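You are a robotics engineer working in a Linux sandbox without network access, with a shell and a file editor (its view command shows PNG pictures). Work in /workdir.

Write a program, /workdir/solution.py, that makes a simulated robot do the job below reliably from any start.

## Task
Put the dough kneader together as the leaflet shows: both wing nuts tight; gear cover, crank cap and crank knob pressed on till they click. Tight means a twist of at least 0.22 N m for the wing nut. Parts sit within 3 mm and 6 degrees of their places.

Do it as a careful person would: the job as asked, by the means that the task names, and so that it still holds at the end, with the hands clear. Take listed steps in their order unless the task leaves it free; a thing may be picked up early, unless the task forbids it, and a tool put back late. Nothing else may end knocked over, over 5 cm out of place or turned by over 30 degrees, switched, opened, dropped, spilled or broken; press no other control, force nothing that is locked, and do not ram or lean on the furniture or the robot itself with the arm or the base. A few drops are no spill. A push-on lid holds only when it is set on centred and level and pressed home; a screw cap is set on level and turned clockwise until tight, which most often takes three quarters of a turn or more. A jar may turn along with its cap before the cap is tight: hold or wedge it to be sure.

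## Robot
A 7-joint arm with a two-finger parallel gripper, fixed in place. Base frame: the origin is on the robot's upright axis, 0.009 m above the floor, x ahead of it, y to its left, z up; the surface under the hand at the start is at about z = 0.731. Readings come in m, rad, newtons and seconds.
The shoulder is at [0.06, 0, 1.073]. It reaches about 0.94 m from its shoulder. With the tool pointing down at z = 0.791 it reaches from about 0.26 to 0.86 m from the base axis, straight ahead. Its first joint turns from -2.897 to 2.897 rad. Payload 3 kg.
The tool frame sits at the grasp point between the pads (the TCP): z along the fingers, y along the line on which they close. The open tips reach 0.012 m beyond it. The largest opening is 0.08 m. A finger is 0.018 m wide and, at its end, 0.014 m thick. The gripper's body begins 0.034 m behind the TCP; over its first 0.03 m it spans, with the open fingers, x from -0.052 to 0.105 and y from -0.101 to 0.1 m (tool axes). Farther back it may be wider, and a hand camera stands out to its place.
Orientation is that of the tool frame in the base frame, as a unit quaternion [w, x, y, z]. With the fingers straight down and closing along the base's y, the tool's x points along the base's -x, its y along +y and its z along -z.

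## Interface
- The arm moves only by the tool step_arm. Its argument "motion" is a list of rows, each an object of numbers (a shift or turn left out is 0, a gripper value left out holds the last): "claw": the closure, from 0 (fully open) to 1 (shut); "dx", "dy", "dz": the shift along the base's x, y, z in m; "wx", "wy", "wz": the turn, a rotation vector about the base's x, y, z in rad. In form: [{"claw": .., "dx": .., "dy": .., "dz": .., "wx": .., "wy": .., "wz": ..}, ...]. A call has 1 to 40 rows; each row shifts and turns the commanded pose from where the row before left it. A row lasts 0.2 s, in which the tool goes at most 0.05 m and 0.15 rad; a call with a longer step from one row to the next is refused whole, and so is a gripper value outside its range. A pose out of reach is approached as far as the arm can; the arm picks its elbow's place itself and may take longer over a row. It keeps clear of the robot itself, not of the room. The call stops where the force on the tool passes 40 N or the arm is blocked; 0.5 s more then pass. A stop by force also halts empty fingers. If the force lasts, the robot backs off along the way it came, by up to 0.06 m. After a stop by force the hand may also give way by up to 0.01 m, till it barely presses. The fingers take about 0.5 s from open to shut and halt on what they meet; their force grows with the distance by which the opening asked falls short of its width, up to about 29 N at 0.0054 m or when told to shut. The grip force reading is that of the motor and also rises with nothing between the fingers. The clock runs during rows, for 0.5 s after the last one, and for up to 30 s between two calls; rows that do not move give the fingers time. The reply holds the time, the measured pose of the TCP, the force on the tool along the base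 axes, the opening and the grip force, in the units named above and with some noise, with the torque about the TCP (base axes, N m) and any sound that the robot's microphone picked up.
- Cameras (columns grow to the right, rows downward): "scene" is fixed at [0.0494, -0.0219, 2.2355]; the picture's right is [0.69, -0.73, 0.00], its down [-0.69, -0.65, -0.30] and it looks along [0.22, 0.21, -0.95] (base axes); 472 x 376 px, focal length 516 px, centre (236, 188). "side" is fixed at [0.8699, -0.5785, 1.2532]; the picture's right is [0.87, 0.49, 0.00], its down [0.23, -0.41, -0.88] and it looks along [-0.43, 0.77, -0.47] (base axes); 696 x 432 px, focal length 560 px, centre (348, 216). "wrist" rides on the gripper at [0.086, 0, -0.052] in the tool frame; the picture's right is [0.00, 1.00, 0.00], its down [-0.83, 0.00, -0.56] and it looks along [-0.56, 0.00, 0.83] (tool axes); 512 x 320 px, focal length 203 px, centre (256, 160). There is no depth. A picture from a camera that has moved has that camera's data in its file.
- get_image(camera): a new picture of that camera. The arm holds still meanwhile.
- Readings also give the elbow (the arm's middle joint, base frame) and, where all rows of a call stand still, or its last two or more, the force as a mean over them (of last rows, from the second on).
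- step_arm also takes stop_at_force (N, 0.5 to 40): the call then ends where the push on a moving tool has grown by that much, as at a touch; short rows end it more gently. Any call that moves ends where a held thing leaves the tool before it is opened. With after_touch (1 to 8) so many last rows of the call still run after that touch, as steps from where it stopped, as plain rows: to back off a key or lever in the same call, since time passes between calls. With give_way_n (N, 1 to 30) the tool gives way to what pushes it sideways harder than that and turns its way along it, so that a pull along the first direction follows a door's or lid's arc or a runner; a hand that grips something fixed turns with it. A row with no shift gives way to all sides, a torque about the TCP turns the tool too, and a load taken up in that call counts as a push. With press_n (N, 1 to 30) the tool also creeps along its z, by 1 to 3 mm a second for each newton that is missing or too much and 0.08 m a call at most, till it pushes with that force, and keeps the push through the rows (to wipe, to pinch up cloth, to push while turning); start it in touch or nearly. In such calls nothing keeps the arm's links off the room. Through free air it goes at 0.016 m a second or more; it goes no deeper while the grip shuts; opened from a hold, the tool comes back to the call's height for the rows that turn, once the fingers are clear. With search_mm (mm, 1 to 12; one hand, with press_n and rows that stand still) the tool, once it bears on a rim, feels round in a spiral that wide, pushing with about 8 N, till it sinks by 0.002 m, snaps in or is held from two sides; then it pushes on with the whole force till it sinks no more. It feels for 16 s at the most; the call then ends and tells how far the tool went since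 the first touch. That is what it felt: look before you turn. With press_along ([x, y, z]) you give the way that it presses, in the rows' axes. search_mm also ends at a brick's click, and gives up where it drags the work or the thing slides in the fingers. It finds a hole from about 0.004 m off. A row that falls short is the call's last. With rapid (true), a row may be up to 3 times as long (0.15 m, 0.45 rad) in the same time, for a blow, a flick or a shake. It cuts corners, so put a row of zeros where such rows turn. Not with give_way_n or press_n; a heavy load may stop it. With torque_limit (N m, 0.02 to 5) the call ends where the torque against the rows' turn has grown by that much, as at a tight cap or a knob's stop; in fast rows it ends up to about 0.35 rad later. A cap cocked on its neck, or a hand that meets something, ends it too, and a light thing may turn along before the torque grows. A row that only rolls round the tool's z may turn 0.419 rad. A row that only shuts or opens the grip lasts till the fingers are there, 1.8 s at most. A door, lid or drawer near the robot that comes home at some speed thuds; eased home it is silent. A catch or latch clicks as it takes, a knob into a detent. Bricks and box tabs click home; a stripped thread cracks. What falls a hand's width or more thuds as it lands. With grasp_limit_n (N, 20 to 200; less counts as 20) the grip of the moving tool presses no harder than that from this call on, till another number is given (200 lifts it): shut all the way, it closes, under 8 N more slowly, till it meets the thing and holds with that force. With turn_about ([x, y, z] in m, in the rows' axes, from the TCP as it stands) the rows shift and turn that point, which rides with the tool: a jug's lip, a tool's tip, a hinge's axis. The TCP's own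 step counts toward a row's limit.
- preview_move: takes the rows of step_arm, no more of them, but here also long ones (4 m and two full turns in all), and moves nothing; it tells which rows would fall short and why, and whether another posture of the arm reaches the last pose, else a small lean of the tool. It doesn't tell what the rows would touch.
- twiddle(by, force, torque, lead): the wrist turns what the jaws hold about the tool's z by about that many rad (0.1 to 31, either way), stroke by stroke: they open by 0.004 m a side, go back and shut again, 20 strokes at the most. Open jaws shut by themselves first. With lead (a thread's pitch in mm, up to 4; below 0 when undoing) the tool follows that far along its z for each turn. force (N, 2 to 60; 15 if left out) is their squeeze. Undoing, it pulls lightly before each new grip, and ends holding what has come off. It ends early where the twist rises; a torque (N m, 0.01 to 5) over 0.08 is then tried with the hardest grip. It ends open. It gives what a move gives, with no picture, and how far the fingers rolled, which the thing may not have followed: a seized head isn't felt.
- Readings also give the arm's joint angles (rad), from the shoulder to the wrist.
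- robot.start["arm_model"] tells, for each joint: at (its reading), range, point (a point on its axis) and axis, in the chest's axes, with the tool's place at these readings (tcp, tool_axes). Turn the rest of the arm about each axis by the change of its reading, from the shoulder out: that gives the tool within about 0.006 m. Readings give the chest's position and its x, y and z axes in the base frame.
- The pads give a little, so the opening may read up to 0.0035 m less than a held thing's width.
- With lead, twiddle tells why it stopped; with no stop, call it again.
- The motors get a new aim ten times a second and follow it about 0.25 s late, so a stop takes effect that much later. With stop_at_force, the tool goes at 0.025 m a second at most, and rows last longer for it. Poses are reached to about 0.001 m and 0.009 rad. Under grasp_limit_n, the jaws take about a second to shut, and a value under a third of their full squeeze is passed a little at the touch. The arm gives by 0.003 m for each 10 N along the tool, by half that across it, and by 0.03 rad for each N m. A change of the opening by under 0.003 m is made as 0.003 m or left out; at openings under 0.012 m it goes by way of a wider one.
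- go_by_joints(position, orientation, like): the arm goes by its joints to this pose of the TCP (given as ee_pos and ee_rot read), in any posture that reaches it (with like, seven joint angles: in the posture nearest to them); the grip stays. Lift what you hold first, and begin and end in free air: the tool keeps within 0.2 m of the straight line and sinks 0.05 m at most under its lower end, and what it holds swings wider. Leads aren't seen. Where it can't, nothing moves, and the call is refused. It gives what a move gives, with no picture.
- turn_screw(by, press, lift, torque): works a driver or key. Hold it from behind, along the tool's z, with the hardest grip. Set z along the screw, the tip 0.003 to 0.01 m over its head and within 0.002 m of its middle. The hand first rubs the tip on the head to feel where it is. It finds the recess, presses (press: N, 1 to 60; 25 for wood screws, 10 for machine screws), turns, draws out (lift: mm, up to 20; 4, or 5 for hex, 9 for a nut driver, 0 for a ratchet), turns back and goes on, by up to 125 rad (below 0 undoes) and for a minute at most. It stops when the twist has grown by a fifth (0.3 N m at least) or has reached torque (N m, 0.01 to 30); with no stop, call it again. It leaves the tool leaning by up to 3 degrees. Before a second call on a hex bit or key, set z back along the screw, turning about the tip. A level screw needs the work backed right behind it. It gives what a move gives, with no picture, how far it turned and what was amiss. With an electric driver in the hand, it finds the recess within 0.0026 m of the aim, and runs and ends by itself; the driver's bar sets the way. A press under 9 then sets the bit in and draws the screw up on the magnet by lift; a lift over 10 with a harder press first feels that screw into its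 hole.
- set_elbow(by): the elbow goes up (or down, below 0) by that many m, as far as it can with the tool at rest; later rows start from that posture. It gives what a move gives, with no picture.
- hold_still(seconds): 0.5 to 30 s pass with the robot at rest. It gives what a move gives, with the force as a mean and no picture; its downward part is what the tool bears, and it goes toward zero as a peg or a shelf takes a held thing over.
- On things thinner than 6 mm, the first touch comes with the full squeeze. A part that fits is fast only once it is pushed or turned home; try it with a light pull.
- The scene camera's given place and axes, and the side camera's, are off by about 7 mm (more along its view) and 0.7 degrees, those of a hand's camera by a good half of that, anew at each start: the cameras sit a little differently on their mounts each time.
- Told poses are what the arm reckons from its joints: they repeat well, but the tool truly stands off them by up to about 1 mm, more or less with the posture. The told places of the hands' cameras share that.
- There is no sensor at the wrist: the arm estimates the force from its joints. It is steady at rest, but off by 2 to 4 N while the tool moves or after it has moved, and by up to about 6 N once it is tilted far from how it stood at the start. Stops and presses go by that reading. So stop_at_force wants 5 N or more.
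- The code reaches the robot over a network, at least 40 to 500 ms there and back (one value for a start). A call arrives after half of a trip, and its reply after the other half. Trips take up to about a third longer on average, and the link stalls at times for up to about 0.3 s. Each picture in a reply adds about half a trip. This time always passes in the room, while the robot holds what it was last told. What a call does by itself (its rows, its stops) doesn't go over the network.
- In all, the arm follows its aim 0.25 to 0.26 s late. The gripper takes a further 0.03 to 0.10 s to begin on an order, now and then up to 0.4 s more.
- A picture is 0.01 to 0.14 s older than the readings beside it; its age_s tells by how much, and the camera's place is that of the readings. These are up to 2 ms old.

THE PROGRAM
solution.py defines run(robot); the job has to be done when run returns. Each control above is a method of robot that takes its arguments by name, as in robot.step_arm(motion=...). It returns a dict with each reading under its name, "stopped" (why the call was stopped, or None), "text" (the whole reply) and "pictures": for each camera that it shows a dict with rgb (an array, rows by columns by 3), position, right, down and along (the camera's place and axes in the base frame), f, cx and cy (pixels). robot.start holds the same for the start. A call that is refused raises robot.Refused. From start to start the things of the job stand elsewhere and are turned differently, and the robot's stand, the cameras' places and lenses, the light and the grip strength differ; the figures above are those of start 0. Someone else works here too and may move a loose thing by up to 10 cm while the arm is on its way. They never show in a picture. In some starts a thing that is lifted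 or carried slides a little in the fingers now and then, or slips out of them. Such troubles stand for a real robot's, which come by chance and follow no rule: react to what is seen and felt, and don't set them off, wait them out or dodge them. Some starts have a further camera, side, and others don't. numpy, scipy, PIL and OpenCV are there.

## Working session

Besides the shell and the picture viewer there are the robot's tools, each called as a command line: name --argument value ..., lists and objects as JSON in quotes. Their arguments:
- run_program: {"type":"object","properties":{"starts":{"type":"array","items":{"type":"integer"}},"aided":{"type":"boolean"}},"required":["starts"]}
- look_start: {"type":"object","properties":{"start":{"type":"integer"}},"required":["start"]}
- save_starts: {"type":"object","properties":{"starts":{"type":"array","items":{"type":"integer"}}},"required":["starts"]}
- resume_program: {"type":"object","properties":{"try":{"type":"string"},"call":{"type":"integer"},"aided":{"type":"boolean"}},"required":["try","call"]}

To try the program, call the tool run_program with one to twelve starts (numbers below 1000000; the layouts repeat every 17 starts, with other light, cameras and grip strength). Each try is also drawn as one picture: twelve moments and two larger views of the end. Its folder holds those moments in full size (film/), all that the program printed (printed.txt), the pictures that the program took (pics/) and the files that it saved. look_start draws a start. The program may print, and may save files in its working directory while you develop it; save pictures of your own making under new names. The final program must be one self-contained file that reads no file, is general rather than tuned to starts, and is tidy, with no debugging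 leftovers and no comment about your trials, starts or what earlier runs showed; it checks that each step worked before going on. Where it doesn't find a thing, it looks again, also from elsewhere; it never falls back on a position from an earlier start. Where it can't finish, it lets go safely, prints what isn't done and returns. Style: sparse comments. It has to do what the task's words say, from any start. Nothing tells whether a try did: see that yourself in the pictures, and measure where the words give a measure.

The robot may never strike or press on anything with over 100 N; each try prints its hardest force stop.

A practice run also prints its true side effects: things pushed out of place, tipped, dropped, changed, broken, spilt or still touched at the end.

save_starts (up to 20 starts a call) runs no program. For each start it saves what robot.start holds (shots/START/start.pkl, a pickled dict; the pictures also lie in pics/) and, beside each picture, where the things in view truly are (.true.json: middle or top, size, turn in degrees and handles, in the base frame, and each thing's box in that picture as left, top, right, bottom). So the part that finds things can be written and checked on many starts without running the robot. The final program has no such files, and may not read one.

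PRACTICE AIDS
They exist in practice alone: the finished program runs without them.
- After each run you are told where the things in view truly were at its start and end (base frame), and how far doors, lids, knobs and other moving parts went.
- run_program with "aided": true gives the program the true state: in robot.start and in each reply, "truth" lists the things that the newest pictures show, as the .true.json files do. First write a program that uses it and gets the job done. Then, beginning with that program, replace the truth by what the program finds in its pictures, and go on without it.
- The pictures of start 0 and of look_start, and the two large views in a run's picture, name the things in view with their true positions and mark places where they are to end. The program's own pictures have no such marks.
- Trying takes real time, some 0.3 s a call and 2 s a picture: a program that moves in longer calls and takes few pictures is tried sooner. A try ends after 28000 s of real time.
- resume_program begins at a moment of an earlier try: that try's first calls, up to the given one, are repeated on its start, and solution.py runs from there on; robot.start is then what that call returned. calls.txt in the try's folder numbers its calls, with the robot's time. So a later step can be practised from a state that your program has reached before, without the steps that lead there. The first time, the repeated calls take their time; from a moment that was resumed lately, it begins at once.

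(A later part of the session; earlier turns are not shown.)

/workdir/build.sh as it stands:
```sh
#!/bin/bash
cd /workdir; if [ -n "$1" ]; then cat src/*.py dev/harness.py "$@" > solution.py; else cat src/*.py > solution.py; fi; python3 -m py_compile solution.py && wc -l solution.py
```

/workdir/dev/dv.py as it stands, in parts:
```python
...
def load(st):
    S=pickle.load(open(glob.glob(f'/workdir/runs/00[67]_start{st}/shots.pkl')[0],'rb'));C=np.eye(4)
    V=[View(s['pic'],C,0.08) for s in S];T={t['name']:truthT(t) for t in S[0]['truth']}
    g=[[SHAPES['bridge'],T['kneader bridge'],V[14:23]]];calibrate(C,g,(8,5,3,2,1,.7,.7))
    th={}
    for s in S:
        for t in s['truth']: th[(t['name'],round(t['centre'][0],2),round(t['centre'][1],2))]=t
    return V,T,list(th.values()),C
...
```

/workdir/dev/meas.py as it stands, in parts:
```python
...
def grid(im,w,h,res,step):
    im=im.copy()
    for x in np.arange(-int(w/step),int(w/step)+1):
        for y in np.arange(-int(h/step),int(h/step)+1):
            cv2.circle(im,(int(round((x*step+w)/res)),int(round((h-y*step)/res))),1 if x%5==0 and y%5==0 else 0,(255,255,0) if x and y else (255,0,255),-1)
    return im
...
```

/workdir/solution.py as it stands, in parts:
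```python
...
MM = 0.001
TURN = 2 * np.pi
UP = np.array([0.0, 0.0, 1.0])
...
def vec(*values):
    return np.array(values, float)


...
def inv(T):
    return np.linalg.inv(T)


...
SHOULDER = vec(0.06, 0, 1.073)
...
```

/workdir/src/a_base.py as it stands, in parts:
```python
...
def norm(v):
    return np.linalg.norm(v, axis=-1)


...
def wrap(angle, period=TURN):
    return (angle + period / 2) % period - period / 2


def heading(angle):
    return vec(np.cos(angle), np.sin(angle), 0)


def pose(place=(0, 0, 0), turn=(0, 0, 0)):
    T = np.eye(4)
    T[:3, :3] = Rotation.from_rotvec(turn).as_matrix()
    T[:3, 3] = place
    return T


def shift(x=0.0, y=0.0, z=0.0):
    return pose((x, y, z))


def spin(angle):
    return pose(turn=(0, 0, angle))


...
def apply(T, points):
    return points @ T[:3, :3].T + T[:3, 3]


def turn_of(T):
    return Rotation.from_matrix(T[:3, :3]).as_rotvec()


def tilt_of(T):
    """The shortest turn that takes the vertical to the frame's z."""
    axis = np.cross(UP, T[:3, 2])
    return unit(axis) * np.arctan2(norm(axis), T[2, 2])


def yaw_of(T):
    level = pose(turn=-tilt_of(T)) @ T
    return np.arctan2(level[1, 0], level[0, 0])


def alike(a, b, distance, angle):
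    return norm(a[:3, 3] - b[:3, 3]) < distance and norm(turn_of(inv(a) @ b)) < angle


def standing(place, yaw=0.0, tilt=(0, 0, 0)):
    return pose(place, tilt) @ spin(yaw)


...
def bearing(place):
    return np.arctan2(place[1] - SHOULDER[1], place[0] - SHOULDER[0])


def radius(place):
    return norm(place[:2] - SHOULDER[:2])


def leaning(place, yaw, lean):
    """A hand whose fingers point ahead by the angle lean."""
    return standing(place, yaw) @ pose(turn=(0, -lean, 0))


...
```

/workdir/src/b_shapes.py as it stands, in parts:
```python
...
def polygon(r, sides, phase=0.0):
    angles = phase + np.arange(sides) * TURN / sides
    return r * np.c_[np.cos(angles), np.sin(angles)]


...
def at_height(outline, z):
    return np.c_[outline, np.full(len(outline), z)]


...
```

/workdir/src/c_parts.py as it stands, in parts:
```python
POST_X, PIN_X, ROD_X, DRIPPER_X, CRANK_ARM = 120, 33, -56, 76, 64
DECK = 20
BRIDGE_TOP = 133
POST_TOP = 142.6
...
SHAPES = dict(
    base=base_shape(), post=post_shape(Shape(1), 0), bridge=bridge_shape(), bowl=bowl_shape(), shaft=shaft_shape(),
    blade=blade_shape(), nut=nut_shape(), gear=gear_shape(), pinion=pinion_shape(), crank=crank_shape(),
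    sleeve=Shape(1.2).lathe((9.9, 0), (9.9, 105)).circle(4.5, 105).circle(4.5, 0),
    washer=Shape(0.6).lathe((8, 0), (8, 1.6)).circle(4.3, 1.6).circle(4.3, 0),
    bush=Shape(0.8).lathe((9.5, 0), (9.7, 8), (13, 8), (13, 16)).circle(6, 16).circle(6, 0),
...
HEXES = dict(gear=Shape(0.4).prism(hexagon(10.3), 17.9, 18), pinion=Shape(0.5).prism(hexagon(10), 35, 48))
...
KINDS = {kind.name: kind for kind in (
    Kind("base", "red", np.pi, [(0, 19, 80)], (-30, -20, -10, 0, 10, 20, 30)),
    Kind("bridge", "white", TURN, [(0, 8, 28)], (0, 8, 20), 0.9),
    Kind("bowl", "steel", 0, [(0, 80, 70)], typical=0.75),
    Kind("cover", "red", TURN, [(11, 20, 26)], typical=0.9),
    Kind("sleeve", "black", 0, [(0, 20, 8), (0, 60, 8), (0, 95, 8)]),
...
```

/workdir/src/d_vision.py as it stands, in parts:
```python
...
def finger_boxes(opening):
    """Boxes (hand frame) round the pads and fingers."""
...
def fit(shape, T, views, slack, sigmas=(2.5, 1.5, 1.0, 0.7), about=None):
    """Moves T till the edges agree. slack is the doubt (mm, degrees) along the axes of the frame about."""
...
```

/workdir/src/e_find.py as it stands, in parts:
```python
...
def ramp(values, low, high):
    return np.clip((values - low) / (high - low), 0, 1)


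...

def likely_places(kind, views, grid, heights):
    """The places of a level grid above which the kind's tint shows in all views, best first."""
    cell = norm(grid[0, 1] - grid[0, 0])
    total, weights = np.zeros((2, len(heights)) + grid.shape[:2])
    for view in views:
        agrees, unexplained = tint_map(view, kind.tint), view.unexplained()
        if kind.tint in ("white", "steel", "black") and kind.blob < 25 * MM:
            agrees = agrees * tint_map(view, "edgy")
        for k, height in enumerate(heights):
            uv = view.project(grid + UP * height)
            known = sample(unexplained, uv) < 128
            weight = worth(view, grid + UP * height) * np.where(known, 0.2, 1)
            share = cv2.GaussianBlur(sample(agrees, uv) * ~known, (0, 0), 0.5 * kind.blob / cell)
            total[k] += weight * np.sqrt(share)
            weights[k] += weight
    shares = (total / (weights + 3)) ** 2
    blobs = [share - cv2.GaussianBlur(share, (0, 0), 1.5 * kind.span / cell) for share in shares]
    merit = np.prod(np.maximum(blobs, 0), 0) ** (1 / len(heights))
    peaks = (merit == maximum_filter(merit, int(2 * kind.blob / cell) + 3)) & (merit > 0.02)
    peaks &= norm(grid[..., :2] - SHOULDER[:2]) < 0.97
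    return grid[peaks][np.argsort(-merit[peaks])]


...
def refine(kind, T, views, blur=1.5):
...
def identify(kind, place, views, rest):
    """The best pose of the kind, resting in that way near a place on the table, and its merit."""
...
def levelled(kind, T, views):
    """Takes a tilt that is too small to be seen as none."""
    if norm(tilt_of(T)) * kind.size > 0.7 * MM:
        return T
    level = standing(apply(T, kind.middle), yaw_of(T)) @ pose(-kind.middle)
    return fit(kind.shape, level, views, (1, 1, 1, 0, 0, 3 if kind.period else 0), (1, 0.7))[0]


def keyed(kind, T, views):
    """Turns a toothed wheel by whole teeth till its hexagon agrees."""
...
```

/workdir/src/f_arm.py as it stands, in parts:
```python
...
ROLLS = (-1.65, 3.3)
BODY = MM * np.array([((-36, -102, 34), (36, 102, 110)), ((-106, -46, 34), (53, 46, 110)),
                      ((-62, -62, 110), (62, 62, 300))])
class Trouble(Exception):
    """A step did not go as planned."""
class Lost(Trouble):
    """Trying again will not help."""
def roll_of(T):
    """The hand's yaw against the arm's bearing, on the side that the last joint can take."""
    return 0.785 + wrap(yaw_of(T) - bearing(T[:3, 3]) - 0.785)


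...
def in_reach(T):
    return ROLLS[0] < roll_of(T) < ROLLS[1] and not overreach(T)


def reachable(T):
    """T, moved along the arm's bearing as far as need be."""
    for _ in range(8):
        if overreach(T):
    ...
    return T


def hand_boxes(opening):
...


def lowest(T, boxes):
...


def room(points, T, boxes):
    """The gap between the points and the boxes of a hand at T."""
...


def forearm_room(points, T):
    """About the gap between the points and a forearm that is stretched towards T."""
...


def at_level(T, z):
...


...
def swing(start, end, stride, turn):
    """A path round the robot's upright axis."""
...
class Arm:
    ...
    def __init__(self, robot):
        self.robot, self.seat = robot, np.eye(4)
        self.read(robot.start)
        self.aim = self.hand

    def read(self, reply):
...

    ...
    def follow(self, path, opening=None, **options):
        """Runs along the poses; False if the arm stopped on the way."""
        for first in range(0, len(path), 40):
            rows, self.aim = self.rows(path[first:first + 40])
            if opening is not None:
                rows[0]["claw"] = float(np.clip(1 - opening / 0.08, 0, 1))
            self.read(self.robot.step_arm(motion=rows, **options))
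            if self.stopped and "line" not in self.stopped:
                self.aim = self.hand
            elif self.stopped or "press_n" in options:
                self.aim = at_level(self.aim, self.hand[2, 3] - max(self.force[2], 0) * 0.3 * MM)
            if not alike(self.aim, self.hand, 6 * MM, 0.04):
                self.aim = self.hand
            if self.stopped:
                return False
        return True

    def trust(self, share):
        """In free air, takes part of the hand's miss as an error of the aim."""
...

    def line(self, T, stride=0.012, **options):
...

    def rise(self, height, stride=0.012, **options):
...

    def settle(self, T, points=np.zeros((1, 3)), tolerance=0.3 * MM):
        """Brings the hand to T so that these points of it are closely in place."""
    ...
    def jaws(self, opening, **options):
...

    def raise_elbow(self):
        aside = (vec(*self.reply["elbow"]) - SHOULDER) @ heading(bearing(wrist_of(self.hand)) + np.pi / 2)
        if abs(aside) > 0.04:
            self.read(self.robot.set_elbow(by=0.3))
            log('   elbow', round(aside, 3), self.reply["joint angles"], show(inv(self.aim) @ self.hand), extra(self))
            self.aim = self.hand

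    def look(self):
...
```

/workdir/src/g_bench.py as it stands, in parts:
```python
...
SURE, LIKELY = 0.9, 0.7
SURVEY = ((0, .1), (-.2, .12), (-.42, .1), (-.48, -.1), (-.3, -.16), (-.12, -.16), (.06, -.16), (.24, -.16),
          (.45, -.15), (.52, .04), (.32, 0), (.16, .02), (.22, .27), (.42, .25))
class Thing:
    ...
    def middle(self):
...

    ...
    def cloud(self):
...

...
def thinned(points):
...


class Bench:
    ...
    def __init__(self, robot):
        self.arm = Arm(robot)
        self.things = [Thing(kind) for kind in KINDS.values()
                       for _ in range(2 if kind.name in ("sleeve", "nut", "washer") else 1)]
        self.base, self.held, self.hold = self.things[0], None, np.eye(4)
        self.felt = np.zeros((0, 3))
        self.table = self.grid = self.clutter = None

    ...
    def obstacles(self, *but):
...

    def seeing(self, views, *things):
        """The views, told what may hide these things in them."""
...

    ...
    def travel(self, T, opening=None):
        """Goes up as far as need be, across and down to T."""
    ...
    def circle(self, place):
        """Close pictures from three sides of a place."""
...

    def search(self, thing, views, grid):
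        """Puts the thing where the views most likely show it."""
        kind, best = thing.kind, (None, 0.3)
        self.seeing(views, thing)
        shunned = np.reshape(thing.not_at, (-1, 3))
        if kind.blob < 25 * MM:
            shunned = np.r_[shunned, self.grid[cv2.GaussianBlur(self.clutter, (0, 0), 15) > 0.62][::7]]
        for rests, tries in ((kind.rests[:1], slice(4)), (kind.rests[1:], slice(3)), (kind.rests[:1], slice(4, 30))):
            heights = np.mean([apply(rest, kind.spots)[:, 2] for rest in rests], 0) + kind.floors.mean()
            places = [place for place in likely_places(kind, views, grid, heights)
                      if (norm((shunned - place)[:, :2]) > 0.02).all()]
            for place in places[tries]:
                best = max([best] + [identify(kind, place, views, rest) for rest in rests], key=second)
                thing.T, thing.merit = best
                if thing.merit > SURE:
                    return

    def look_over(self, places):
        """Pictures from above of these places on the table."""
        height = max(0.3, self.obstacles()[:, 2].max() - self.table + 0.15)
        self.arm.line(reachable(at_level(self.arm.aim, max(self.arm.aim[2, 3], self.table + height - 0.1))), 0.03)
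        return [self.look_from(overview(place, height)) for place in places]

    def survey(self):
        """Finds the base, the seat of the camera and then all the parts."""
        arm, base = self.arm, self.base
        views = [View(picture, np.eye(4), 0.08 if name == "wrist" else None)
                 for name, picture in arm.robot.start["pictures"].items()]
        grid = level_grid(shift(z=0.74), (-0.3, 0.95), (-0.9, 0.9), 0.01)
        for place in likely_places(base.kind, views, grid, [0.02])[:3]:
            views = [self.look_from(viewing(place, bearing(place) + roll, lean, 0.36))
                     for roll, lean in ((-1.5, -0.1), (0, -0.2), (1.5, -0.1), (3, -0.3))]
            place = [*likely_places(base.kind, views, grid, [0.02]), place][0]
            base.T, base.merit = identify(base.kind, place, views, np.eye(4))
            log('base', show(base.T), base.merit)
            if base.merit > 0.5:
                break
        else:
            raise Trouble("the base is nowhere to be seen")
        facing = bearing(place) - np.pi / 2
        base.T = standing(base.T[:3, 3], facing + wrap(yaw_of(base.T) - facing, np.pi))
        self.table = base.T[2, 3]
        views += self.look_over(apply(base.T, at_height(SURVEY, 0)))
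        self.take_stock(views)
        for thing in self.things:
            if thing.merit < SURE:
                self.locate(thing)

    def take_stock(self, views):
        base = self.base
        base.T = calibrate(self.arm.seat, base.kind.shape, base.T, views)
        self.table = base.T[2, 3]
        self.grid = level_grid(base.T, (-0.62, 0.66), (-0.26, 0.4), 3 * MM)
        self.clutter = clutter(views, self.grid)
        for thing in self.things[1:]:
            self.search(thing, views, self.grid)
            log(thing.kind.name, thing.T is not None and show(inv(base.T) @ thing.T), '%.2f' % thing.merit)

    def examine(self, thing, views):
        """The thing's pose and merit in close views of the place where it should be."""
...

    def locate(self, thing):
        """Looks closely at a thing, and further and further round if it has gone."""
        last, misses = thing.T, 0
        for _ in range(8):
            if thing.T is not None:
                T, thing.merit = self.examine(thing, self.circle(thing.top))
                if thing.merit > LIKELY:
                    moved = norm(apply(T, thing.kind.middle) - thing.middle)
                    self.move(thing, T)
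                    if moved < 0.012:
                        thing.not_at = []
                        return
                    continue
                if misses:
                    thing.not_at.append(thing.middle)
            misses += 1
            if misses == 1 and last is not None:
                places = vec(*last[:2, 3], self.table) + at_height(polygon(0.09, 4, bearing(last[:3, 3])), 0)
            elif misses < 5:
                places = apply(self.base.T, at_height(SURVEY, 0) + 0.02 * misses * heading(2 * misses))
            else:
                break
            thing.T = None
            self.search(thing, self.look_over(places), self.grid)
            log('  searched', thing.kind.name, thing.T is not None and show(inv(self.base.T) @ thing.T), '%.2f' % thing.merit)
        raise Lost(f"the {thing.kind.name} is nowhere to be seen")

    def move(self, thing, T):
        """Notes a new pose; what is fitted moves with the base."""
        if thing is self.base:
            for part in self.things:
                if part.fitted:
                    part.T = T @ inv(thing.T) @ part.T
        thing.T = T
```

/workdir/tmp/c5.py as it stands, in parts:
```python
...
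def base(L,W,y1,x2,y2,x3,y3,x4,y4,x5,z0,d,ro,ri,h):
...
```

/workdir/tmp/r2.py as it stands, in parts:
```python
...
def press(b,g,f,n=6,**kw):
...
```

```bash
cd /workdir && python3 - <<'E'
p='src/g_bench.py';s=open(p).read()
a=s.index('    def search(');b=s.index('    def look_over(')
s=s[:a]+'''    def search(self, thing, views):
        """The pose in which the views most likely show the thing, if any, and its merit."""
        kind, best = thing.kind, (None, 0.4)
        self.seeing(views, thing)
        shunned = np.reshape(thing.not_at, (-1, 3))
        if kind.blob < 25 * MM:
            shunned = np.r_[shunned, self.grid[cv2.GaussianBlur(self.clutter, (0, 0), 15) > 0.62][::7]]
        upright, fallen = kind.rests[:1], kind.rests[1:]
        places = [[place for place in likely_places(kind, views, self.grid, rest)
                   if (norm((shunned - place)[:, :2]) > 0.02).all()] for rest in kind.rests[:2]]
        for rests, tries in ((upright, places[0][:4]), (fallen, places[1][:3]), (upright, places[0][4:30])):
            for place in tries:
                best = max([best] + [identify(kind, place, views, rest) for rest in rests], key=second)
                if best[1] > SURE:
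                    return best
        return best

'''+s[b:]
s=s.replace("likely_places(base.kind, views, grid, [0.02])","likely_places(base.kind, views, grid)")
s=s.replace("            self.search(thing, views, self.grid)\n","            thing.T, thing.merit = self.search(thing, views)\n")
s=s.replace("        views += self.look_over(apply(base.T, at_height(SURVEY, 0)))\n        self.take_stock(views)","        self.stations = apply(base.T, at_height(SURVEY, 0))\n        self.take_stock(views + self.look_over(self.stations))")
s=s.replace("self.table = self.grid = self.clutter = None","self.table = self.stations = self.grid = self.clutter = None")
a=s.index('    def locate(')
s=s[:a]+'''    def locate(self, thing):
        """Looks closely at a thing, and further and further round if it has gone."""
        T, misses = thing.T, 0
        for _ in range(9):
            if T is not None:
                self.move(thing, T)
                T, thing.merit = self.examine(thing, self.circle(thing.top))
                if thing.merit > LIKELY and norm(apply(T, thing.kind.middle) - thing.middle) < 0.015:
                    thing.not_at = []
                    return self.move(thing, T)
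                if thing.merit > LIKELY:
                    continue
                if misses:
                    thing.not_at.append(thing.middle)
            if T is not None and not misses:
                places = at_height(thing.middle[:2] + polygon(0.09, 4, bearing(thing.middle)), self.table)
            elif misses < 4:
                places = self.stations + 0.02 * misses * heading(2 * misses)
            else:
                break
            misses += 1
            T, _ = self.search(thing, self.look_over(places))
            log('  searched', thing.kind.name, T is not None and show(inv(self.base.T) @ T), '%.2f' % _)
        raise Lost(f"the {thing.kind.name} is nowhere to be seen")

    def move(self, thing, T):
        """Notes a new pose; what is fitted moves with the base."""
        if thing is self.base:
            T = standing(T[:3, 3], yaw_of(thing.T) + wrap(yaw_of(T) - yaw_of(thing.T), np.pi))
            self.table = T[2, 3]
            for part in self.things:
                if part.fitted:
                    part.T = T @ inv(thing.T) @ part.T
        thing.T = T
'''
open(p,'w').write(s)
p='src/e_find.py';s=open(p).read()
s=s.replace("def likely_places(kind, views, grid, heights):","def likely_places(kind, views, grid, rest=np.eye(4)):")
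s=s.replace("    cell = norm(grid[0, 1] - grid[0, 0])\n","    cell, heights = norm(grid[0, 1] - grid[0, 0]), apply(rest, kind.spots)[:, 2] + kind.floors.mean()\n")
open(p,'w').write(s)
p='src/c_parts.py';s=open(p).read()
s=s.replace("(-30, -20, -10, 0, 10, 20, 30))","(-30, -20, -10, 0, 10, 20, 30), 0.75)")
open(p,'w').write(s)
p='src/f_arm.py';s=open(p).read()
s=s.replace("self.robot, self.seat = robot, np.eye(4)","self.robot, self.seat, self.loaded = robot, np.eye(4), False")
s=s.replace('''            if self.stopped:
                return False
''','''            if self.loaded and self.width < 1 * MM:
                self.loaded = False
                raise Trouble("the part slipped out of the fingers")
            if self.stopped:
                return False
''')
s=s.replace('''    def raise_elbow(self):''','''    def press(self, force, rows=6):
        self.follow([self.aim] * rows, press_n=force, press_along=[0, 0, -1])

    def raise_elbow(self):''')
open(p,'w').write(s)
E
cat > src/h_handle.py <<'E'


# ---------------------------------------------------------------- taking and leaving things

class Grip:
    """A place to pinch (mm). The pads meet the part at z, with the grasp point further back."""

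    def __init__(self, z, back, width, count=24, phase=0.0, x=0, y=0, slope=0.0, cost=0):
        self.back, self.width, self.cost = back * MM, width * MM, cost
        self.frames = [shift(x * MM) @ spin(phase + k * TURN / count) @ pose((0, y * MM, z * MM), (slope, 0, 0))
                       for k in range(count)]


GRIPS = dict(
    bowl=[Grip(81, 4, 4, y=-80, slope=0.17), Grip(81, 4, 4, y=80, slope=-0.17)],
    shaft=[Grip(114, 4, 10, 6, np.pi / 6)], blade=[Grip(43, 6, 22)], sleeve=[Grip(94, 4, 20)],
    bridge=[Grip(4, 4, 58, 2)], washer=[Grip(0.8, 6.2, 16)], bush=[Grip(12.5, 8.5, 26)],
    nut=[Grip(6, 8, 16, 2), Grip(14, 6, 36, 2, np.pi / 2, cost=1)],
    gear=[Grip(14, 7.5, 22), Grip(5, 8, 48, cost=8)], pinion=[Grip(28, 5, 15), Grip(9, 6, 24, cost=8)],
    cover=[Grip(22, 6, 58, 2, x=10)], dripper=[Grip(34, 4, 35)], rod=[Grip(73, 6, 18)], knob=[Grip(23, 4, 26)],
    crank=[Grip(7, 7.5, 22, 2), Grip(5, 8.5, 14, 2, x=36, cost=2)], cap=[Grip(5.5, 8.5, 18)])
LEANS = np.radians((-45, -40, -35, -30, -22, -15, -8, 0, 8, 15, 22, 30, 35, 40, 45))
TIPPY = dict(shaft=8, sleeve=8, dripper=20, rod=20, washer=20, bridge=8)
BLOCKED = 30


class Grasp:
    """A hand at a thing, and where the thing will then be in the hand."""

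    def __init__(self, hand, hold, width, cost):
        self.hand, self.hold, self.width, self.cost = hand, hold, width, cost
        self.opening = min(width + 0.014, 0.08)


def off_floor(hand, width, floor):
    """The hand, moved so that its tips clear the floor, and how far it had to go up."""
    tips = finger_boxes(width + 0.014)
    lack = max(floor - lowest(hand, tips), 0)
    if abs(hand[2, 0]) > 0.2:
        hand = hand @ shift(np.clip(lack / hand[2, 0], -5 * MM, 5 * MM))
    lack = max(floor - lowest(hand, tips), 0)
    return shift(z=lack) @ hand, lack


def grasps_of(thing, floor):
    T = thing.T
    if not thing.kind.period:
        T = T @ spin(np.arctan2(T[2, 1], T[2, 0]))
    for grip in GRIPS[thing.kind.name]:
        for at in (T @ frame for frame in grip.frames):
            if T[2, 2] > 0.9:
                hands = [(at @ pose(turn=(0, -lean, 0)), 6 * abs(lean) + bool(lean)) for lean in LEANS]
            else:
                yaw = np.arctan2(-at[0, 1], at[1, 1])
                hands = [(leaning(at[:3, 3], yaw, lean), 20 * at[2, 1] ** 2) for lean in LEANS if abs(at[2, 1]) < 0.5]
            for hand, cost in hands:
                hand, raised = off_floor(hand @ shift(z=grip.back), grip.width, floor)
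                if raised < 4 * MM:
                    yield Grasp(hand, inv(hand) @ thing.T, grip.width, grip.cost + cost + 2 * raised / MM)


def leaving_pose(kind, hold):
    """The most upright pose in which a hand can leave its load on the level z = 0."""
    tries = [np.eye(4)] + [pose(turn=(0, lean, 0)) @ pose(turn=turn_of(hold)) for lean in np.arange(-0.8, 0.81, 0.05)]
    results = []
    for T in tries:
        T = shift(z=-apply(T, kind.shape.cloud)[:, 2].min()) @ pose(-apply(T, kind.middle) * (1, 1, 0)) @ T
        hand = T @ inv(hold)
        drop = max(0, 1 * MM - lowest(hand, finger_boxes(0.03)), 12 * MM - lowest(hand, BODY))
        results.append((shift(z=drop) @ T, np.arccos(np.clip(T[2, 2], -1, 1)) + (drop / 0.025) ** 2))
    return min(results, key=second)


class Handler(Bench):
    def strain(self, points, T, opening):
        """How awkward it is to bring the hand to T; BLOCKED or more if it can't be done."""
        if not in_reach(T) or T[2, 2] < 0.5:
            return 10 * BLOCKED
        gap = min(room(points, T @ shift(z=z), hand_boxes(opening)) for z in (0, 0.03, 0.07))
        gap = min(gap, lowest(T, BODY) - self.table - 9 * MM, forearm_room(points, T))
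        return (BLOCKED * (ramp(gap, 3 * MM, 0) + ramp(gap, 0, -0.02)) + 3 * ramp(gap, 0.02, 0) ** 2
                + 0.1 * (roll_of(T) - 0.5) ** 2 + 2 * abs(radius(T[:3, 3]) - 0.5))

    def choose_grasp(self, thing, goals, points):
        """The best grasp, and whether it can take the thing straight to one of the goals."""
        kind, floor = thing.kind, max(thing.cloud[:, 2].min(), self.table)
        propped = kind.name in ("washer", "bridge") and 12 * MM < floor - self.table < 24 * MM
        grasps = list(grasps_of(thing, floor + 1 * MM - propped * 8 * MM))
        for grasp in grasps:
            grasp.cost += self.strain(points, grasp.hand, grasp.opening)
            if propped and kind.name == "washer":
                grasp.cost += 20 * abs(grasp.hand[:3, 1] @ self.base.T[:3, 1])
        best, others = (2 * BLOCKED, None, False), self.obstacles(thing)
        for grasp in sorted(grasps, key=lambda grasp: grasp.cost)[:60]:
            if grasp.cost < best[0]:
                cost = grasp.cost + 5 + TIPPY.get(kind.name, 0) + 15 * leaving_pose(kind, grasp.hold)[1]
                options = [best, (cost, grasp, False)]
                if kind.name != "nut" or grasp.hold[2, 2] > 0.999 and grasp.width < 0.02:
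                    cost = min(self.strain(others, goal @ inv(grasp.hold), grasp.width + 0.008) for goal in goals)
                    options.append((grasp.cost + cost + 30 * (1 - grasp.hold[2, 2]) - 3, grasp, True))
                best = min(options, key=lambda option: option[0])
        log('  grasp', kind.name, '%.1f' % best[0], best[1] and (show(best[1].hold), round(best[1].cost, 1), round(roll_of(best[1].hand), 2)), best[2])
        return best[1:]

    def take(self, thing, grasp):
        arm = self.arm
        depth = apply(grasp.hold, thing.kind.shape.cloud)[:, 2].max()
        above = reachable(grasp.hand @ shift(z=min(depth, 0.03) + 0.027))
        self.travel(above, grasp.opening)
        arm.settle(grasp.hand, tolerance=0.5 * MM)
        if not alike(arm.hand, grasp.hand, 3 * MM, 0.05):
            log('  blocked', show(inv(grasp.hand) @ arm.hand), extra(arm))
            tips = np.outer((1, -1), (0, grasp.opening / 2 + 7 * MM, 0)) - 12 * MM * UP
            self.felt = np.r_[self.felt, apply(arm.hand, tips)]
            arm.line(above)
            raise Trouble("something is in the way of the fingers")
        if arm.stopped:
            arm.line(shift(z=0.5 * MM) @ arm.hand)
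        arm.jaws(0)
        log('  closed', arm.width, arm.force, show(inv(grasp.hand) @ arm.hand))
        if arm.width < max(grasp.width - 6 * MM, 1 * MM) or arm.width > grasp.width + 3 * MM:
            arm.jaws(grasp.opening)
            arm.line(above)
            raise Trouble("the fingers missed the part")
        self.held, self.felt, arm.loaded = thing, self.felt[:0], True
        self.hold = pose((inv(arm.hand) @ grasp.hand)[:3, 3] * (1, 0, 1)) @ grasp.hold
        arm.follow([reachable(shift(z=z * MM) @ arm.aim) for z in (2, 5, 9, 14, 20, 28, 38, 50, 50)])
        self.track(10)

    def track(self, blur=3):
        """Sees how the load sits in the hand now."""
        kind, (view,) = self.held.kind, self.seeing([self.arm.look()], self.held)
        slack = (1, 1, 4, 1.5, 3, 6 if kind.period or kind.name == "bowl" else 0)
        tries = [fit(kind.shape, shift(z=z * MM) @ view.hand @ self.hold, [view], slack, sigmas, view.hand)
                 for z, sigmas in ((0, (1.5, 1, 0.7, 0.7)), (0, np.geomspace(blur, 0.7, 8)), (-3, (3, 2, 1, 0.7)),
                                   (-7, (3, 2, 1, 0.7)), (3, (3, 2, 1, 0.7)))]
        T, edges = max(tries[1:] + [(tries[0][0], tries[0][1] + 0.02)], key=second)
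        log('   track', show(inv(view.hand) @ T @ inv(self.hold)), np.array([m for _, m in tries]), self.arm.width)
        if edges > 0.45 * kind.typical:
            self.hold = inv(view.hand) @ T
        return view

    def let_go(self):
        arm, thing = self.arm, self.held
        depth = apply(self.hold, thing.kind.shape.cloud)[:, 2].max()
        thing.T, self.held, arm.loaded = arm.hand @ self.hold, None, False
        arm.follow([arm.hand] * 3, min(arm.width + 0.01, 0.08))
        arm.line(reachable(arm.aim @ shift(z=min(depth, 0.03) + 0.03)), 0.008)

    def free_spot(self, points):
        """A pose for the load on a bare part of the table, between the other things."""
        kind = self.held.kind
        rest = leaving_pose(kind, self.hold)[0]
        mess = maximum_filter(cv2.GaussianBlur(self.clutter, (0, 0), 1), int((0.7 * kind.span + 0.025) / 0.0015))
        spots, mess = self.grid[::4, ::4].reshape(-1, 3), mess[::4, ::4].ravel()
        sides = ConvexHull(self.stations[:, :2]).equations
        gaps = np.array([norm(points[::3, :2] - spot[:2]).min() for spot in spots]) - kind.span
        costs = (10 * mess + 20 * ramp(gaps, 0.08, 0.01) ** 2 + 2 * norm(spots - self.arm.hand[:3, 3])
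                 + 100 * ramp(abs(norm(spots[:, :2] - SHOULDER[:2]) - 0.55), 0.17, 0.3)
                 + 100 * ((spots[:, :2] @ sides[:, :2].T + sides[:, 2]).max(1) > 0.02))
        options = [(T, costs[k] + self.strain(points, T @ inv(self.hold), self.arm.width + 0.01))
                   for k in np.argsort(costs)[:150:3]
                   for T in (standing(spots[k], yaw) @ rest for yaw in np.arange(12) * TURN / 12)]
        log('  spot', show(inv(self.base.T) @ min(options, key=second)[0]), min(options, key=second)[1])
        return min(options, key=second)[0]

    def put_down(self, points):
        hand = self.free_spot(points) @ inv(self.hold)
        self.travel(reachable(shift(z=0.03) @ hand))
        self.arm.line(shift(z=-1 * MM) @ hand, 2 * MM, stop_at_force=7)
        self.let_go()

    def fetch(self, thing, goals):
        """Takes the thing so that it can go to one of the goals, setting it down on the way if need be."""
        for _ in range(7):
            self.locate(thing)
            grasp, direct = self.choose_grasp(thing, goals, self.obstacles(thing))
            if grasp is None:
                self.felt = self.felt[:0]
                break
            self.take(thing, grasp)
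            if direct:
                return
            self.put_down(self.obstacles())
        raise Trouble(f"the {thing.kind.name} can't be taken as it lies")
E
cat > src/i_job.py <<'E'


# ---------------------------------------------------------------- the job

class Seat:
    """Where a part goes on the base (mm). It meets its mate at the height entry above that, is pushed
    from the height snug on and let go at the height loose. rub: the circle and turn that work it in."""

    def __init__(self, name, x, z, entry, mate, snug=1.5, loose=0.0, push=8, rub=None, clicks=False):
        self.name, self.mate, self.push, self.rub, self.clicks = name, mate, push, rub, clicks
        self.place, self.entry, self.snug, self.loose = vec(x, 0, z) * MM, entry * MM, snug * MM, loose * MM


STEPS = [
    Seat("bowl", 0, DECK, 5, "base", snug=2, rub=(2.5, 0)),
    Seat("shaft", 0, 30, 20, "bowl"),
    Seat("blade", 0, 34, 105.5, "shaft", snug=48, loose=46, push=0, rub=(1, 0.2)),
    *[Seat("sleeve", x, DECK, POST_TOP - DECK, "base") for x in (-POST_X, POST_X)],
    Seat("bridge", 0, 125, POST_TOP - 125, "base", push=12, rub=(1.2, 0.008)),
    *[Seat("washer", x, BRIDGE_TOP, 9.6, "base", snug=7, loose=5.5, push=0) for x in (-POST_X, POST_X)],
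    *[Seat("nut", x, 134.6, 8, "base", snug=9, loose=7.5, push=5) for x in (-POST_X, POST_X)],
    Seat("bush", 0, 125, 35, "shaft", rub=(1, 0)),
    Seat("gear", 0, 141, 19, "shaft", rub=(0.8, 0.2)),
    Seat("pinion", PIN_X, BRIDGE_TOP, 21.5, "gear", rub=(0.6, 0.3)),
    Seat("cover", 0, BRIDGE_TOP, 19, "pinion", snug=4, push=30, rub=(1, 0.03), clicks=True),
    Seat("dripper", DRIPPER_X, 115.5, 17.5, "bridge"),
    Seat("rod", ROD_X, 67.5, 65.5, "bridge"),
    Seat("crank", PIN_X, 168, 13, "pinion", rub=(0.8, 0.15)),
    Seat("cap", PIN_X, 181, 9, "pinion", snug=5, push=30, rub=(0.8, 0), clicks=True),
    Seat("knob", PIN_X + CRANK_ARM, 176, 19, "crank", snug=6, push=30, clicks=True),
]


def spiral(k):
    return 0.45 * MM * np.sqrt(k) * heading(2.4 * k)


class Job(Handler):
    reviewed = None

    def part(self, name, fitted=True):
        return next((thing for thing in self.things
                     if thing.kind.name == name and (thing.fitted == fitted or thing is self.base)), None)

    def nominal(self, seat):
        return self.base.T @ pose(seat.place)

    def goals(self, seat):
        """The poses in which the part sits right, and how far its mate's top stands off them."""
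        bridge, mate = self.part("bridge"), self.part(seat.mate)
        T = self.nominal(seat)
        if bridge and mate is not self.base:
            T = at_level(standing(apply(bridge.T, seat.place * (1, 0, 0)), yaw_of(bridge.T)), T[2, 3])
        offset, period = np.zeros(3), KINDS[seat.name].period or TURN / 24
        if mate is not None:
            turned = yaw_of(inv(T) @ mate.T)
            if seat.mate == "shaft":
                offset = (apply(mate.T, 0.13 * UP) - T[:3, 3]) * (1, 1, 0)
            elif seat.name in ("shaft", "crank", "cap", "knob"):
                pin = dict(bowl=(0, 0, 25), pinion=(0, 0, 50), crank=(CRANK_ARM, 0, 25))[seat.mate]
                T[:2, 3] = apply(mate.T, vec(*pin) * MM)[:2]
            if seat.name in ("blade", "gear", "crank"):
                T = T @ spin(wrap(turned, TURN / 6))
            elif seat.name == "pinion":
                T = T @ spin(-2.2 * wrap(turned, mate.kind.period))
        period = np.pi if seat.name in HEXES else period
        return [T @ spin(angle) for angle in np.arange(0, TURN - 0.01, period)], offset

    def review(self, seat, *things):
        """Looks closely at a seat and corrects the poses of the base, the bridge and these things."""
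        top = apply(self.nominal(seat), UP * SHAPES[seat.name].bounds[1, 2])
        views = self.circle(top)
        T, edges = fit(self.base.kind.shape, self.base.T, self.seeing(views, self.base), (3, 3, 1, 0, 0, 2),
                       (4, 2.5, 1.5, 1, 0.7))
        log('  review base', show(inv(self.base.T) @ T), '%.2f' % edges)
        if edges > 0.45:
            self.move(self.base, T)
        else:
            self.locate(self.base)
            views = self.circle(apply(self.nominal(seat), UP * SHAPES[seat.name].bounds[1, 2]))
        for thing in dict.fromkeys((self.part("bridge"), *things)):
            if thing not in (None, self.base):
                kind = thing.kind
                self.seeing(views, thing)
                T, thing.merit = refine(kind, thing.T, views, 3)
                T = levelled(kind, T, views)
                thing.T = keyed(kind, T, views) if kind.name == "pinion" else T
                log('  review', kind.name, show(inv(self.base.T) @ thing.T), '%.2f' % thing.merit)
        self.reviewed = seat

    def gather(self):
        """Moves the parts that lie out of easy reach, or not upright, while there is room for it."""
        to_come = np.vstack([apply(self.nominal(seat), SHAPES[seat.name].cloud) for seat in STEPS[:6]])
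        for thing in self.things[1:]:
            if thing.kind.name in TIPPY or thing.kind.name == "bowl":
                continue
            for _ in range(6):
                points = thinned(np.r_[self.obstacles(thing), to_come])
                goals = [standing(self.base.T[:3, 3] + 0.2 * UP, yaw) for yaw in (0, 2, 4)]
                grasp, direct = self.choose_grasp(thing, goals, points)
                if direct and grasp.hold[2, 2] > 0.999:
                    break
                try:
                    self.locate(thing)
                    grasp, direct = self.choose_grasp(thing, goals, self.obstacles(thing))
                    if grasp is None:
                        break
                    self.take(thing, grasp)
                    self.put_down(points)
                except Trouble as trouble:
                    self.recover(trouble)

    def height(self, goal):
        return (self.arm.hand @ self.hold)[2, 3] - goal[2, 3]

    def rub(self, circle, turn, rows=24):
        """Works the part about its place under a light push."""
        centre = self.arm.aim @ self.hold
        path = [pose(heading(0.9 * k) * circle * size) @ centre @ spin(turn * size * np.sin(0.4 * k)) @ inv(self.hold)
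                for k, size in enumerate(np.sqrt(abs(np.sin(np.arange(rows + 1) * np.pi / rows))))]
        self.arm.follow(path + path[-1:] * 2, press_n=5, press_along=[0, 0, -1])

    def insert(self, seat):
        """Lowers the part onto its seat, feeling round where it catches."""
        arm, points = self.arm, self.obstacles()
        goals, offset = self.goals(seat)
        goal = min(goals, key=lambda T: self.strain(points, T @ inv(self.hold), arm.width + 0.01)
                   - 2 * (seat.name == "nut") * roll_of(T @ inv(self.hold)))

        def aimed(height, miss=np.zeros(3)):
            lead = offset * ramp(height, seat.entry - 0.022, seat.entry - 0.006)
            return pose(miss + lead + height * UP) @ goal @ inv(self.hold)

        self.travel(aimed(seat.entry + 0.025))
        tips = np.outer((1, -1), (POST_X * MM * (seat.name == "bridge"), 0, 0))
        for _ in range(2):
            self.track()
            arm.settle(aimed(seat.entry + 3 * MM), apply(self.hold, tips))
        log('  settled', show(inv(goal) @ arm.hand @ self.hold), offset * 1000)
        centre, misses, deepest = np.zeros(3), 0, seat.entry
        for attempt in range(30):
            heights = [self.height(goal)]
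            while heights[-1] > seat.loose - 2 * MM:
                heights.append(heights[-1] - (5 if seat.loose + 0.01 < heights[-1] < seat.entry - 0.018 else 2) * MM)
            miss = centre + spiral(misses)
            arm.follow([aimed(max(z, seat.loose - 2 * MM), miss) for z in heights + heights[-1:]], stop_at_force=7)
            log('  lower', attempt, show(inv(goal) @ arm.hand @ self.hold), arm.force, extra(arm)[:40])
            if self.height(goal) > seat.snug and seat.rub and misses % 3 == 0:
                self.rub(seat.rub[0] * MM * (1 + misses / 12), seat.rub[1])
                log('  rub', show(inv(goal) @ arm.hand @ self.hold), arm.force, extra(arm))
            if self.height(goal) < seat.snug or misses % 3 == 1:
                self.track()
            if self.height(goal) < seat.snug:
                return goal
            misses += 1
            if self.height(goal) < deepest - 3 * MM:
                centre, misses, deepest = miss, 0, self.height(goal)
            lifted = self.height(goal) + 2 * MM
            arm.follow([aimed(lifted, miss)] * 2 + [aimed(lifted, centre + spiral(misses))] * 2)
        arm.line(aimed(seat.entry + 0.02), 5 * MM)
        raise Trouble(f"the {seat.name} does not go in")

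    def push_home(self, seat, goal):
        arm = self.arm
        if seat.name == "bridge":
            self.rub(seat.rub[0] * MM, seat.rub[1])
        for force in (12, 20, 30) if seat.clicks else [seat.push] * bool(seat.push):
            arm.press(force)
            log('  press', force, show(inv(goal) @ arm.hand @ self.hold), arm.force, extra(arm))

    def watch_nut(self, nut, seat):
        """The height of the nut above its seat."""
        bridge, view = self.part("bridge"), self.arm.look()
        T, _ = fit(bridge.kind.shape, bridge.T, self.seeing([view], bridge), (1, 1, 0, 0, 0, 0.5))
        self.move(self.base, T @ inv(bridge.T) @ self.base.T)
        self.seeing([view], nut)
        nut.T, edges = max((fit(nut.kind.shape, shift(z=z * MM) @ nut.T @ spin(angle), [view], (0.2, 0.2, 2, 0, 0, 20))
                            for z in (0, -1) for angle in np.arange(10) * np.pi / 10), key=second)
        log('   nut', show(inv(self.nominal(seat)) @ nut.T), '%.2f' % edges)
        if edges < 0.3:
            raise Trouble("the nut came off its post")
        return nut.T[2, 3] - self.nominal(seat)[2, 3]

    def roll(self, angle, step, **options):
        count = int(np.ceil(abs(angle) / step))
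        path = [self.arm.aim @ spin(angle * min(k / count, 1)) for k in range(1, count + 2)]
        return self.arm.follow(path, **options)

    def tighten(self, seat):
        """Starts the held nut, spins it down by its wings and twists it tight."""
        arm, nut = self.arm, self.held
        self.roll(ROLLS[0] + 0.1 - roll_of(arm.aim), 0.14, press_n=5)
        nut.T, nut.fitted = at_level(self.nominal(seat), (arm.hand @ self.hold)[2, 3]), True
        self.held, arm.loaded = None, False
        for stroke in range(30):
            arm.follow([arm.hand] * 2, 0.05)
            self.roll(2.2 - roll_of(arm.aim), 0.4, rapid=True)
            gap = self.watch_nut(nut, seat)
            roll = ROLLS[1] - (ROLLS[1] - roll_of(nut.T) + 0.2) % np.pi
            hand = standing(nut.T[:3, 3] + 15 * MM * UP, bearing(nut.T[:3, 3]) + roll)
            arm.follow(swing(arm.aim, hand, 0.005, 0.4) + [hand] * 2, rapid=True)
            arm.trust(0.6)
            angle = max(ROLLS[0] - roll, -np.pi - 0.4)
            if gap > 1.2 * MM:
                arm.follow([hand] * 2, 0.019)
                self.roll(angle, 0.4, rapid=True, torque_limit=0.45)
            else:
                arm.follow([hand] * 4, 0)
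                self.roll(angle, 0.06, torque_limit=0.45)
                twist = arm.torque[2]
                log('   twist', arm.torque, arm.force, extra(arm))
                arm.jaws(0.05)
                log('   open', arm.torque)
                if twist - arm.torque[2] > 0.33:
                    nut.T = standing(nut.T[:3, 3], yaw_of(arm.hand) + 0.45)
                    return arm.rise(0.03)
        arm.rise(0.03)
        raise Lost("the nut does not get tight")

    def recover(self, trouble):
        """Notes where a load was lost."""
        log('TROUBLE', trouble, extra(self.arm))
        if isinstance(trouble, Lost):
            raise trouble
        if self.held and not self.arm.loaded:
            self.held.T, self.held = at_level(self.arm.hand @ self.hold, self.table), None
        self.reviewed = None

    def attempt(self, seat, thing, following):
        if self.reviewed is None or abs(self.reviewed.place[0] - seat.place[0]) > 0.05:
            self.review(seat, self.part(seat.mate))
        if not self.held:
            self.fetch(thing, self.goals(seat)[0])
        goal = self.insert(seat)
        self.push_home(seat, goal)
        if seat.name == "nut":
            self.tighten(seat)
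        else:
            self.let_go()
            thing.T, thing.fitted = goal, True
        self.review(seat, thing, following and self.part(following.mate))
        miss = thing.middle - apply(self.goals(seat)[0][0], thing.kind.middle)
        log('  PLACED', seat.name, miss * 1000, np.degrees(norm(tilt_of(thing.T))), thing.merit)
        if thing.merit < 0.5 or norm(miss) > 2.5 * MM or norm(tilt_of(thing.T)) > 0.08:
            raise Trouble(f"the {seat.name} does not sit right")

    def mount(self, seat, following):
        thing = self.part(seat.name, fitted=False)
        for _ in range(6):
            try:
                return self.attempt(seat, thing, following)
            except Trouble as trouble:
                thing.fitted = False
                self.recover(trouble)
        raise Lost(f"the {seat.name} could not be fitted")
E
cat > dev/harness.py <<'E'


# ======== development harness
import pickle as _pk, time as _tm, re as _re, os as _os, resource as _rs
np.set_printoptions(precision=2,suppress=True,linewidth=200)
_LOG=open('log.txt','w')
def log(*a): print(*a,file=_LOG,flush=True)
def show(T): return f"{T[:3,3]*1000} yaw {np.degrees(yaw_of(T)):.1f} tilt {np.degrees(tilt_of(T)[:2]).round(1)}"
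def extra(a): return ' | '.join(l for l in a.text.split('\n') if l.split(':')[0] not in ('t','ee_pos','ee_rot','ft_force','mean force','ft_torque','grip_width','grasp_force','joint angles','elbow','chest position','chest axes','stops so far') and not l.startswith('joints allow'))
class Spy:
    def __init__(s,robot,n=0): s._r=robot;s.start=robot.start;s.Refused=robot.Refused;s.n=n;s.p=0;s.f=open('texts.txt','w')
    def __getattr__(s,name):
        fn=getattr(s._r,name)
        def call(**kw):
            o=fn(**kw);s.n+=1;s.p+=name=='get_image'
            print('#',s.n,name,{k:(len(v) if k=='motion' else v) for k,v in kw.items()},'\n',o.get('text'),file=s.f,flush=True)
            for l in o.get('text','').split('\n'):
                if 'sound' in l or 'heard' in l: log('   SOUND',s.n,l)
            return o
        return call
def save_state(b,tag):
    n=b.arm.robot.n
    d={k:v for k,v in vars(b).items() if k in ('table','stations','grid','clutter')} if tag=='survey' else {'table':b.table}
    _pk.dump(dict(n=n,d=d,seat=b.arm.seat,aim=b.arm.aim,things=[{k:v for k,v in vars(t).items() if k!='kind'} for t in b.things]),open(f'state_{tag}.pkl','wb'))
    log('== state',tag,'call',n,'pic',b.arm.robot.p,'t',b.arm.reply['t'],'cpu %.0f'%_tm.process_time(),'MB',_rs.getrusage(0).ru_maxrss//1024,_tm.strftime('%H:%M:%S'))
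def load_state(robot,run,tag,first=None):
    d=_pk.load(open(f'/workdir/runs/{run}/state_{tag}.pkl','rb'));b=Job(Spy(robot,d['n']));b.arm.seat[:]=d['seat'];b.arm.aim=d['aim']
    vars(b).update(_pk.load(open(f'/workdir/runs/{first or run}/state_survey.pkl','rb'))['d']);vars(b).update(d['d'])
    for t,v in zip(b.things,d['things']): vars(t).update(v)
    return b
def steps(b,first=0,last=99):
    for k in range(first,min(last+1,len(STEPS))):
        log('STEP',k,STEPS[k].name);b.mount(STEPS[k],(STEPS+[None])[k+1]);save_state(b,k)
E
cat > tmp/full.py <<'E'
def run(robot):
    b=Job(Spy(robot));b.survey();save_state(b,'survey');b.gather();save_state(b,'gather');steps(b)
E
cat >> dev/dv.py <<'E'
def log(*a): print(*a)
E
./build.sh tmp/full.py
```

```text
1592 solution.py
```

run_program --starts '[4]'

```text
start 4: the program crashed; ended at 1974 s after 881 calls; force stops 0; side effects: none; picture: runs/018_start4/film.png
truly, at the start (base frame, m): kneader base middle [0.506, 0.173, 0.818], turned -59.0 degrees; kneader bowl middle [0.349, 0.558, 0.8], turned -122.0 degrees; drive shaft middle [0.382, 0.343, 0.82], turned -57.0 degrees; dough blade middle [0.227, 0.413, 0.78], turned -141.0 degrees; pillar sleeve middle [0.491, 0.414, 0.807], turned -57.0 degrees; pillar sleeve middle [0.436, 0.379, 0.807], turned -57.0 degrees; kneader bridge middle [0.71, -0.153, 0.781], turned 33.0 degrees; post washer middle [0.5, -0.069, 0.763], turned -57.0 degrees; post washer middle [0.53, -0.115, 0.763], turned -57.0 degrees; brass bush middle [0.664, -0.099, 0.763], turned -57.0 degrees; large gear middle [0.559, -0.06, 0.764], turned 55.0 degrees; steel pinion middle [0.428, -0.032, 0.775], turned -106.0 degrees; kneader crank middle [0.665, 0.008,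 0.768], turned -57.0 degrees; breaker rod middle [0.254, 0.338, 0.795], turned -57.0 degrees; water dripper middle [0.38, 0.075, 0.769], turned 105.0 degrees; wing nut middle [0.623, -0.13, 0.764], turned -19.0 degrees
truly, at the end (base frame, m): kneader base middle [0.506, 0.173, 0.818], turned -59.0 degrees; kneader bowl middle [0.507, 0.174, 0.812], turned -162.0 degrees; drive shaft middle [0.507, 0.174, 0.842], turned -119.0 degrees; dough blade middle [0.334, 0.462, 0.78], turned -61.0 degrees; pillar sleeve middle [0.491, 0.414, 0.807], turned -57.0 degrees; pillar sleeve middle [0.436, 0.379, 0.807], turned -57.0 degrees; kneader bridge middle [0.71, -0.153, 0.781], turned 33.0 degrees; post washer middle [0.53, -0.115, 0.763], turned -57.0 degrees; brass bush middle [0.664, -0.099, 0.763], turned -57.0 degrees; large gear middle [0.559, -0.06, 0.764], turned 55.0 degrees; steel pinion middle [0.428, -0.032, 0.775], turned -106.0 degrees; kneader crank middle [0.665, 0.008, 0.768], turned -57.0 degrees; breaker rod middle [0.254, 0.338, 0.795], turned -57.0 degrees; water dripper middle [0.38, 0.075, 0.769], turned 105.0 degrees; wing nut middle [0.623, -0.13, 0.764], turned -19.0 degrees; wing nut middle [0.563, -0.141, 0.764], turned 94.0 degrees
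Traceback (most recent call last):
  File "solution.py", line 1592, in run
    b=Job(Spy(robot));b.survey();save_state(b,'survey');b.gather();save_state(b,'gather');steps(b)
                                                                                          ~~~~~^^^
  File "solution.py", line 1590, in steps
    log('STEP',k,STEPS[k].name);b.mount(STEPS[k],(STEPS+[None])[k+1]);save_state(b,k)
                                ~~~~~~~^^^^^^^^^^^^^^^^^^^^^^^^^^^^^^
  File "solution.py", line 1557, in mount
    raise Lost(f"the {seat.name} could not be fitted")
<run_path>.Lost: the blade could not be fitted
```

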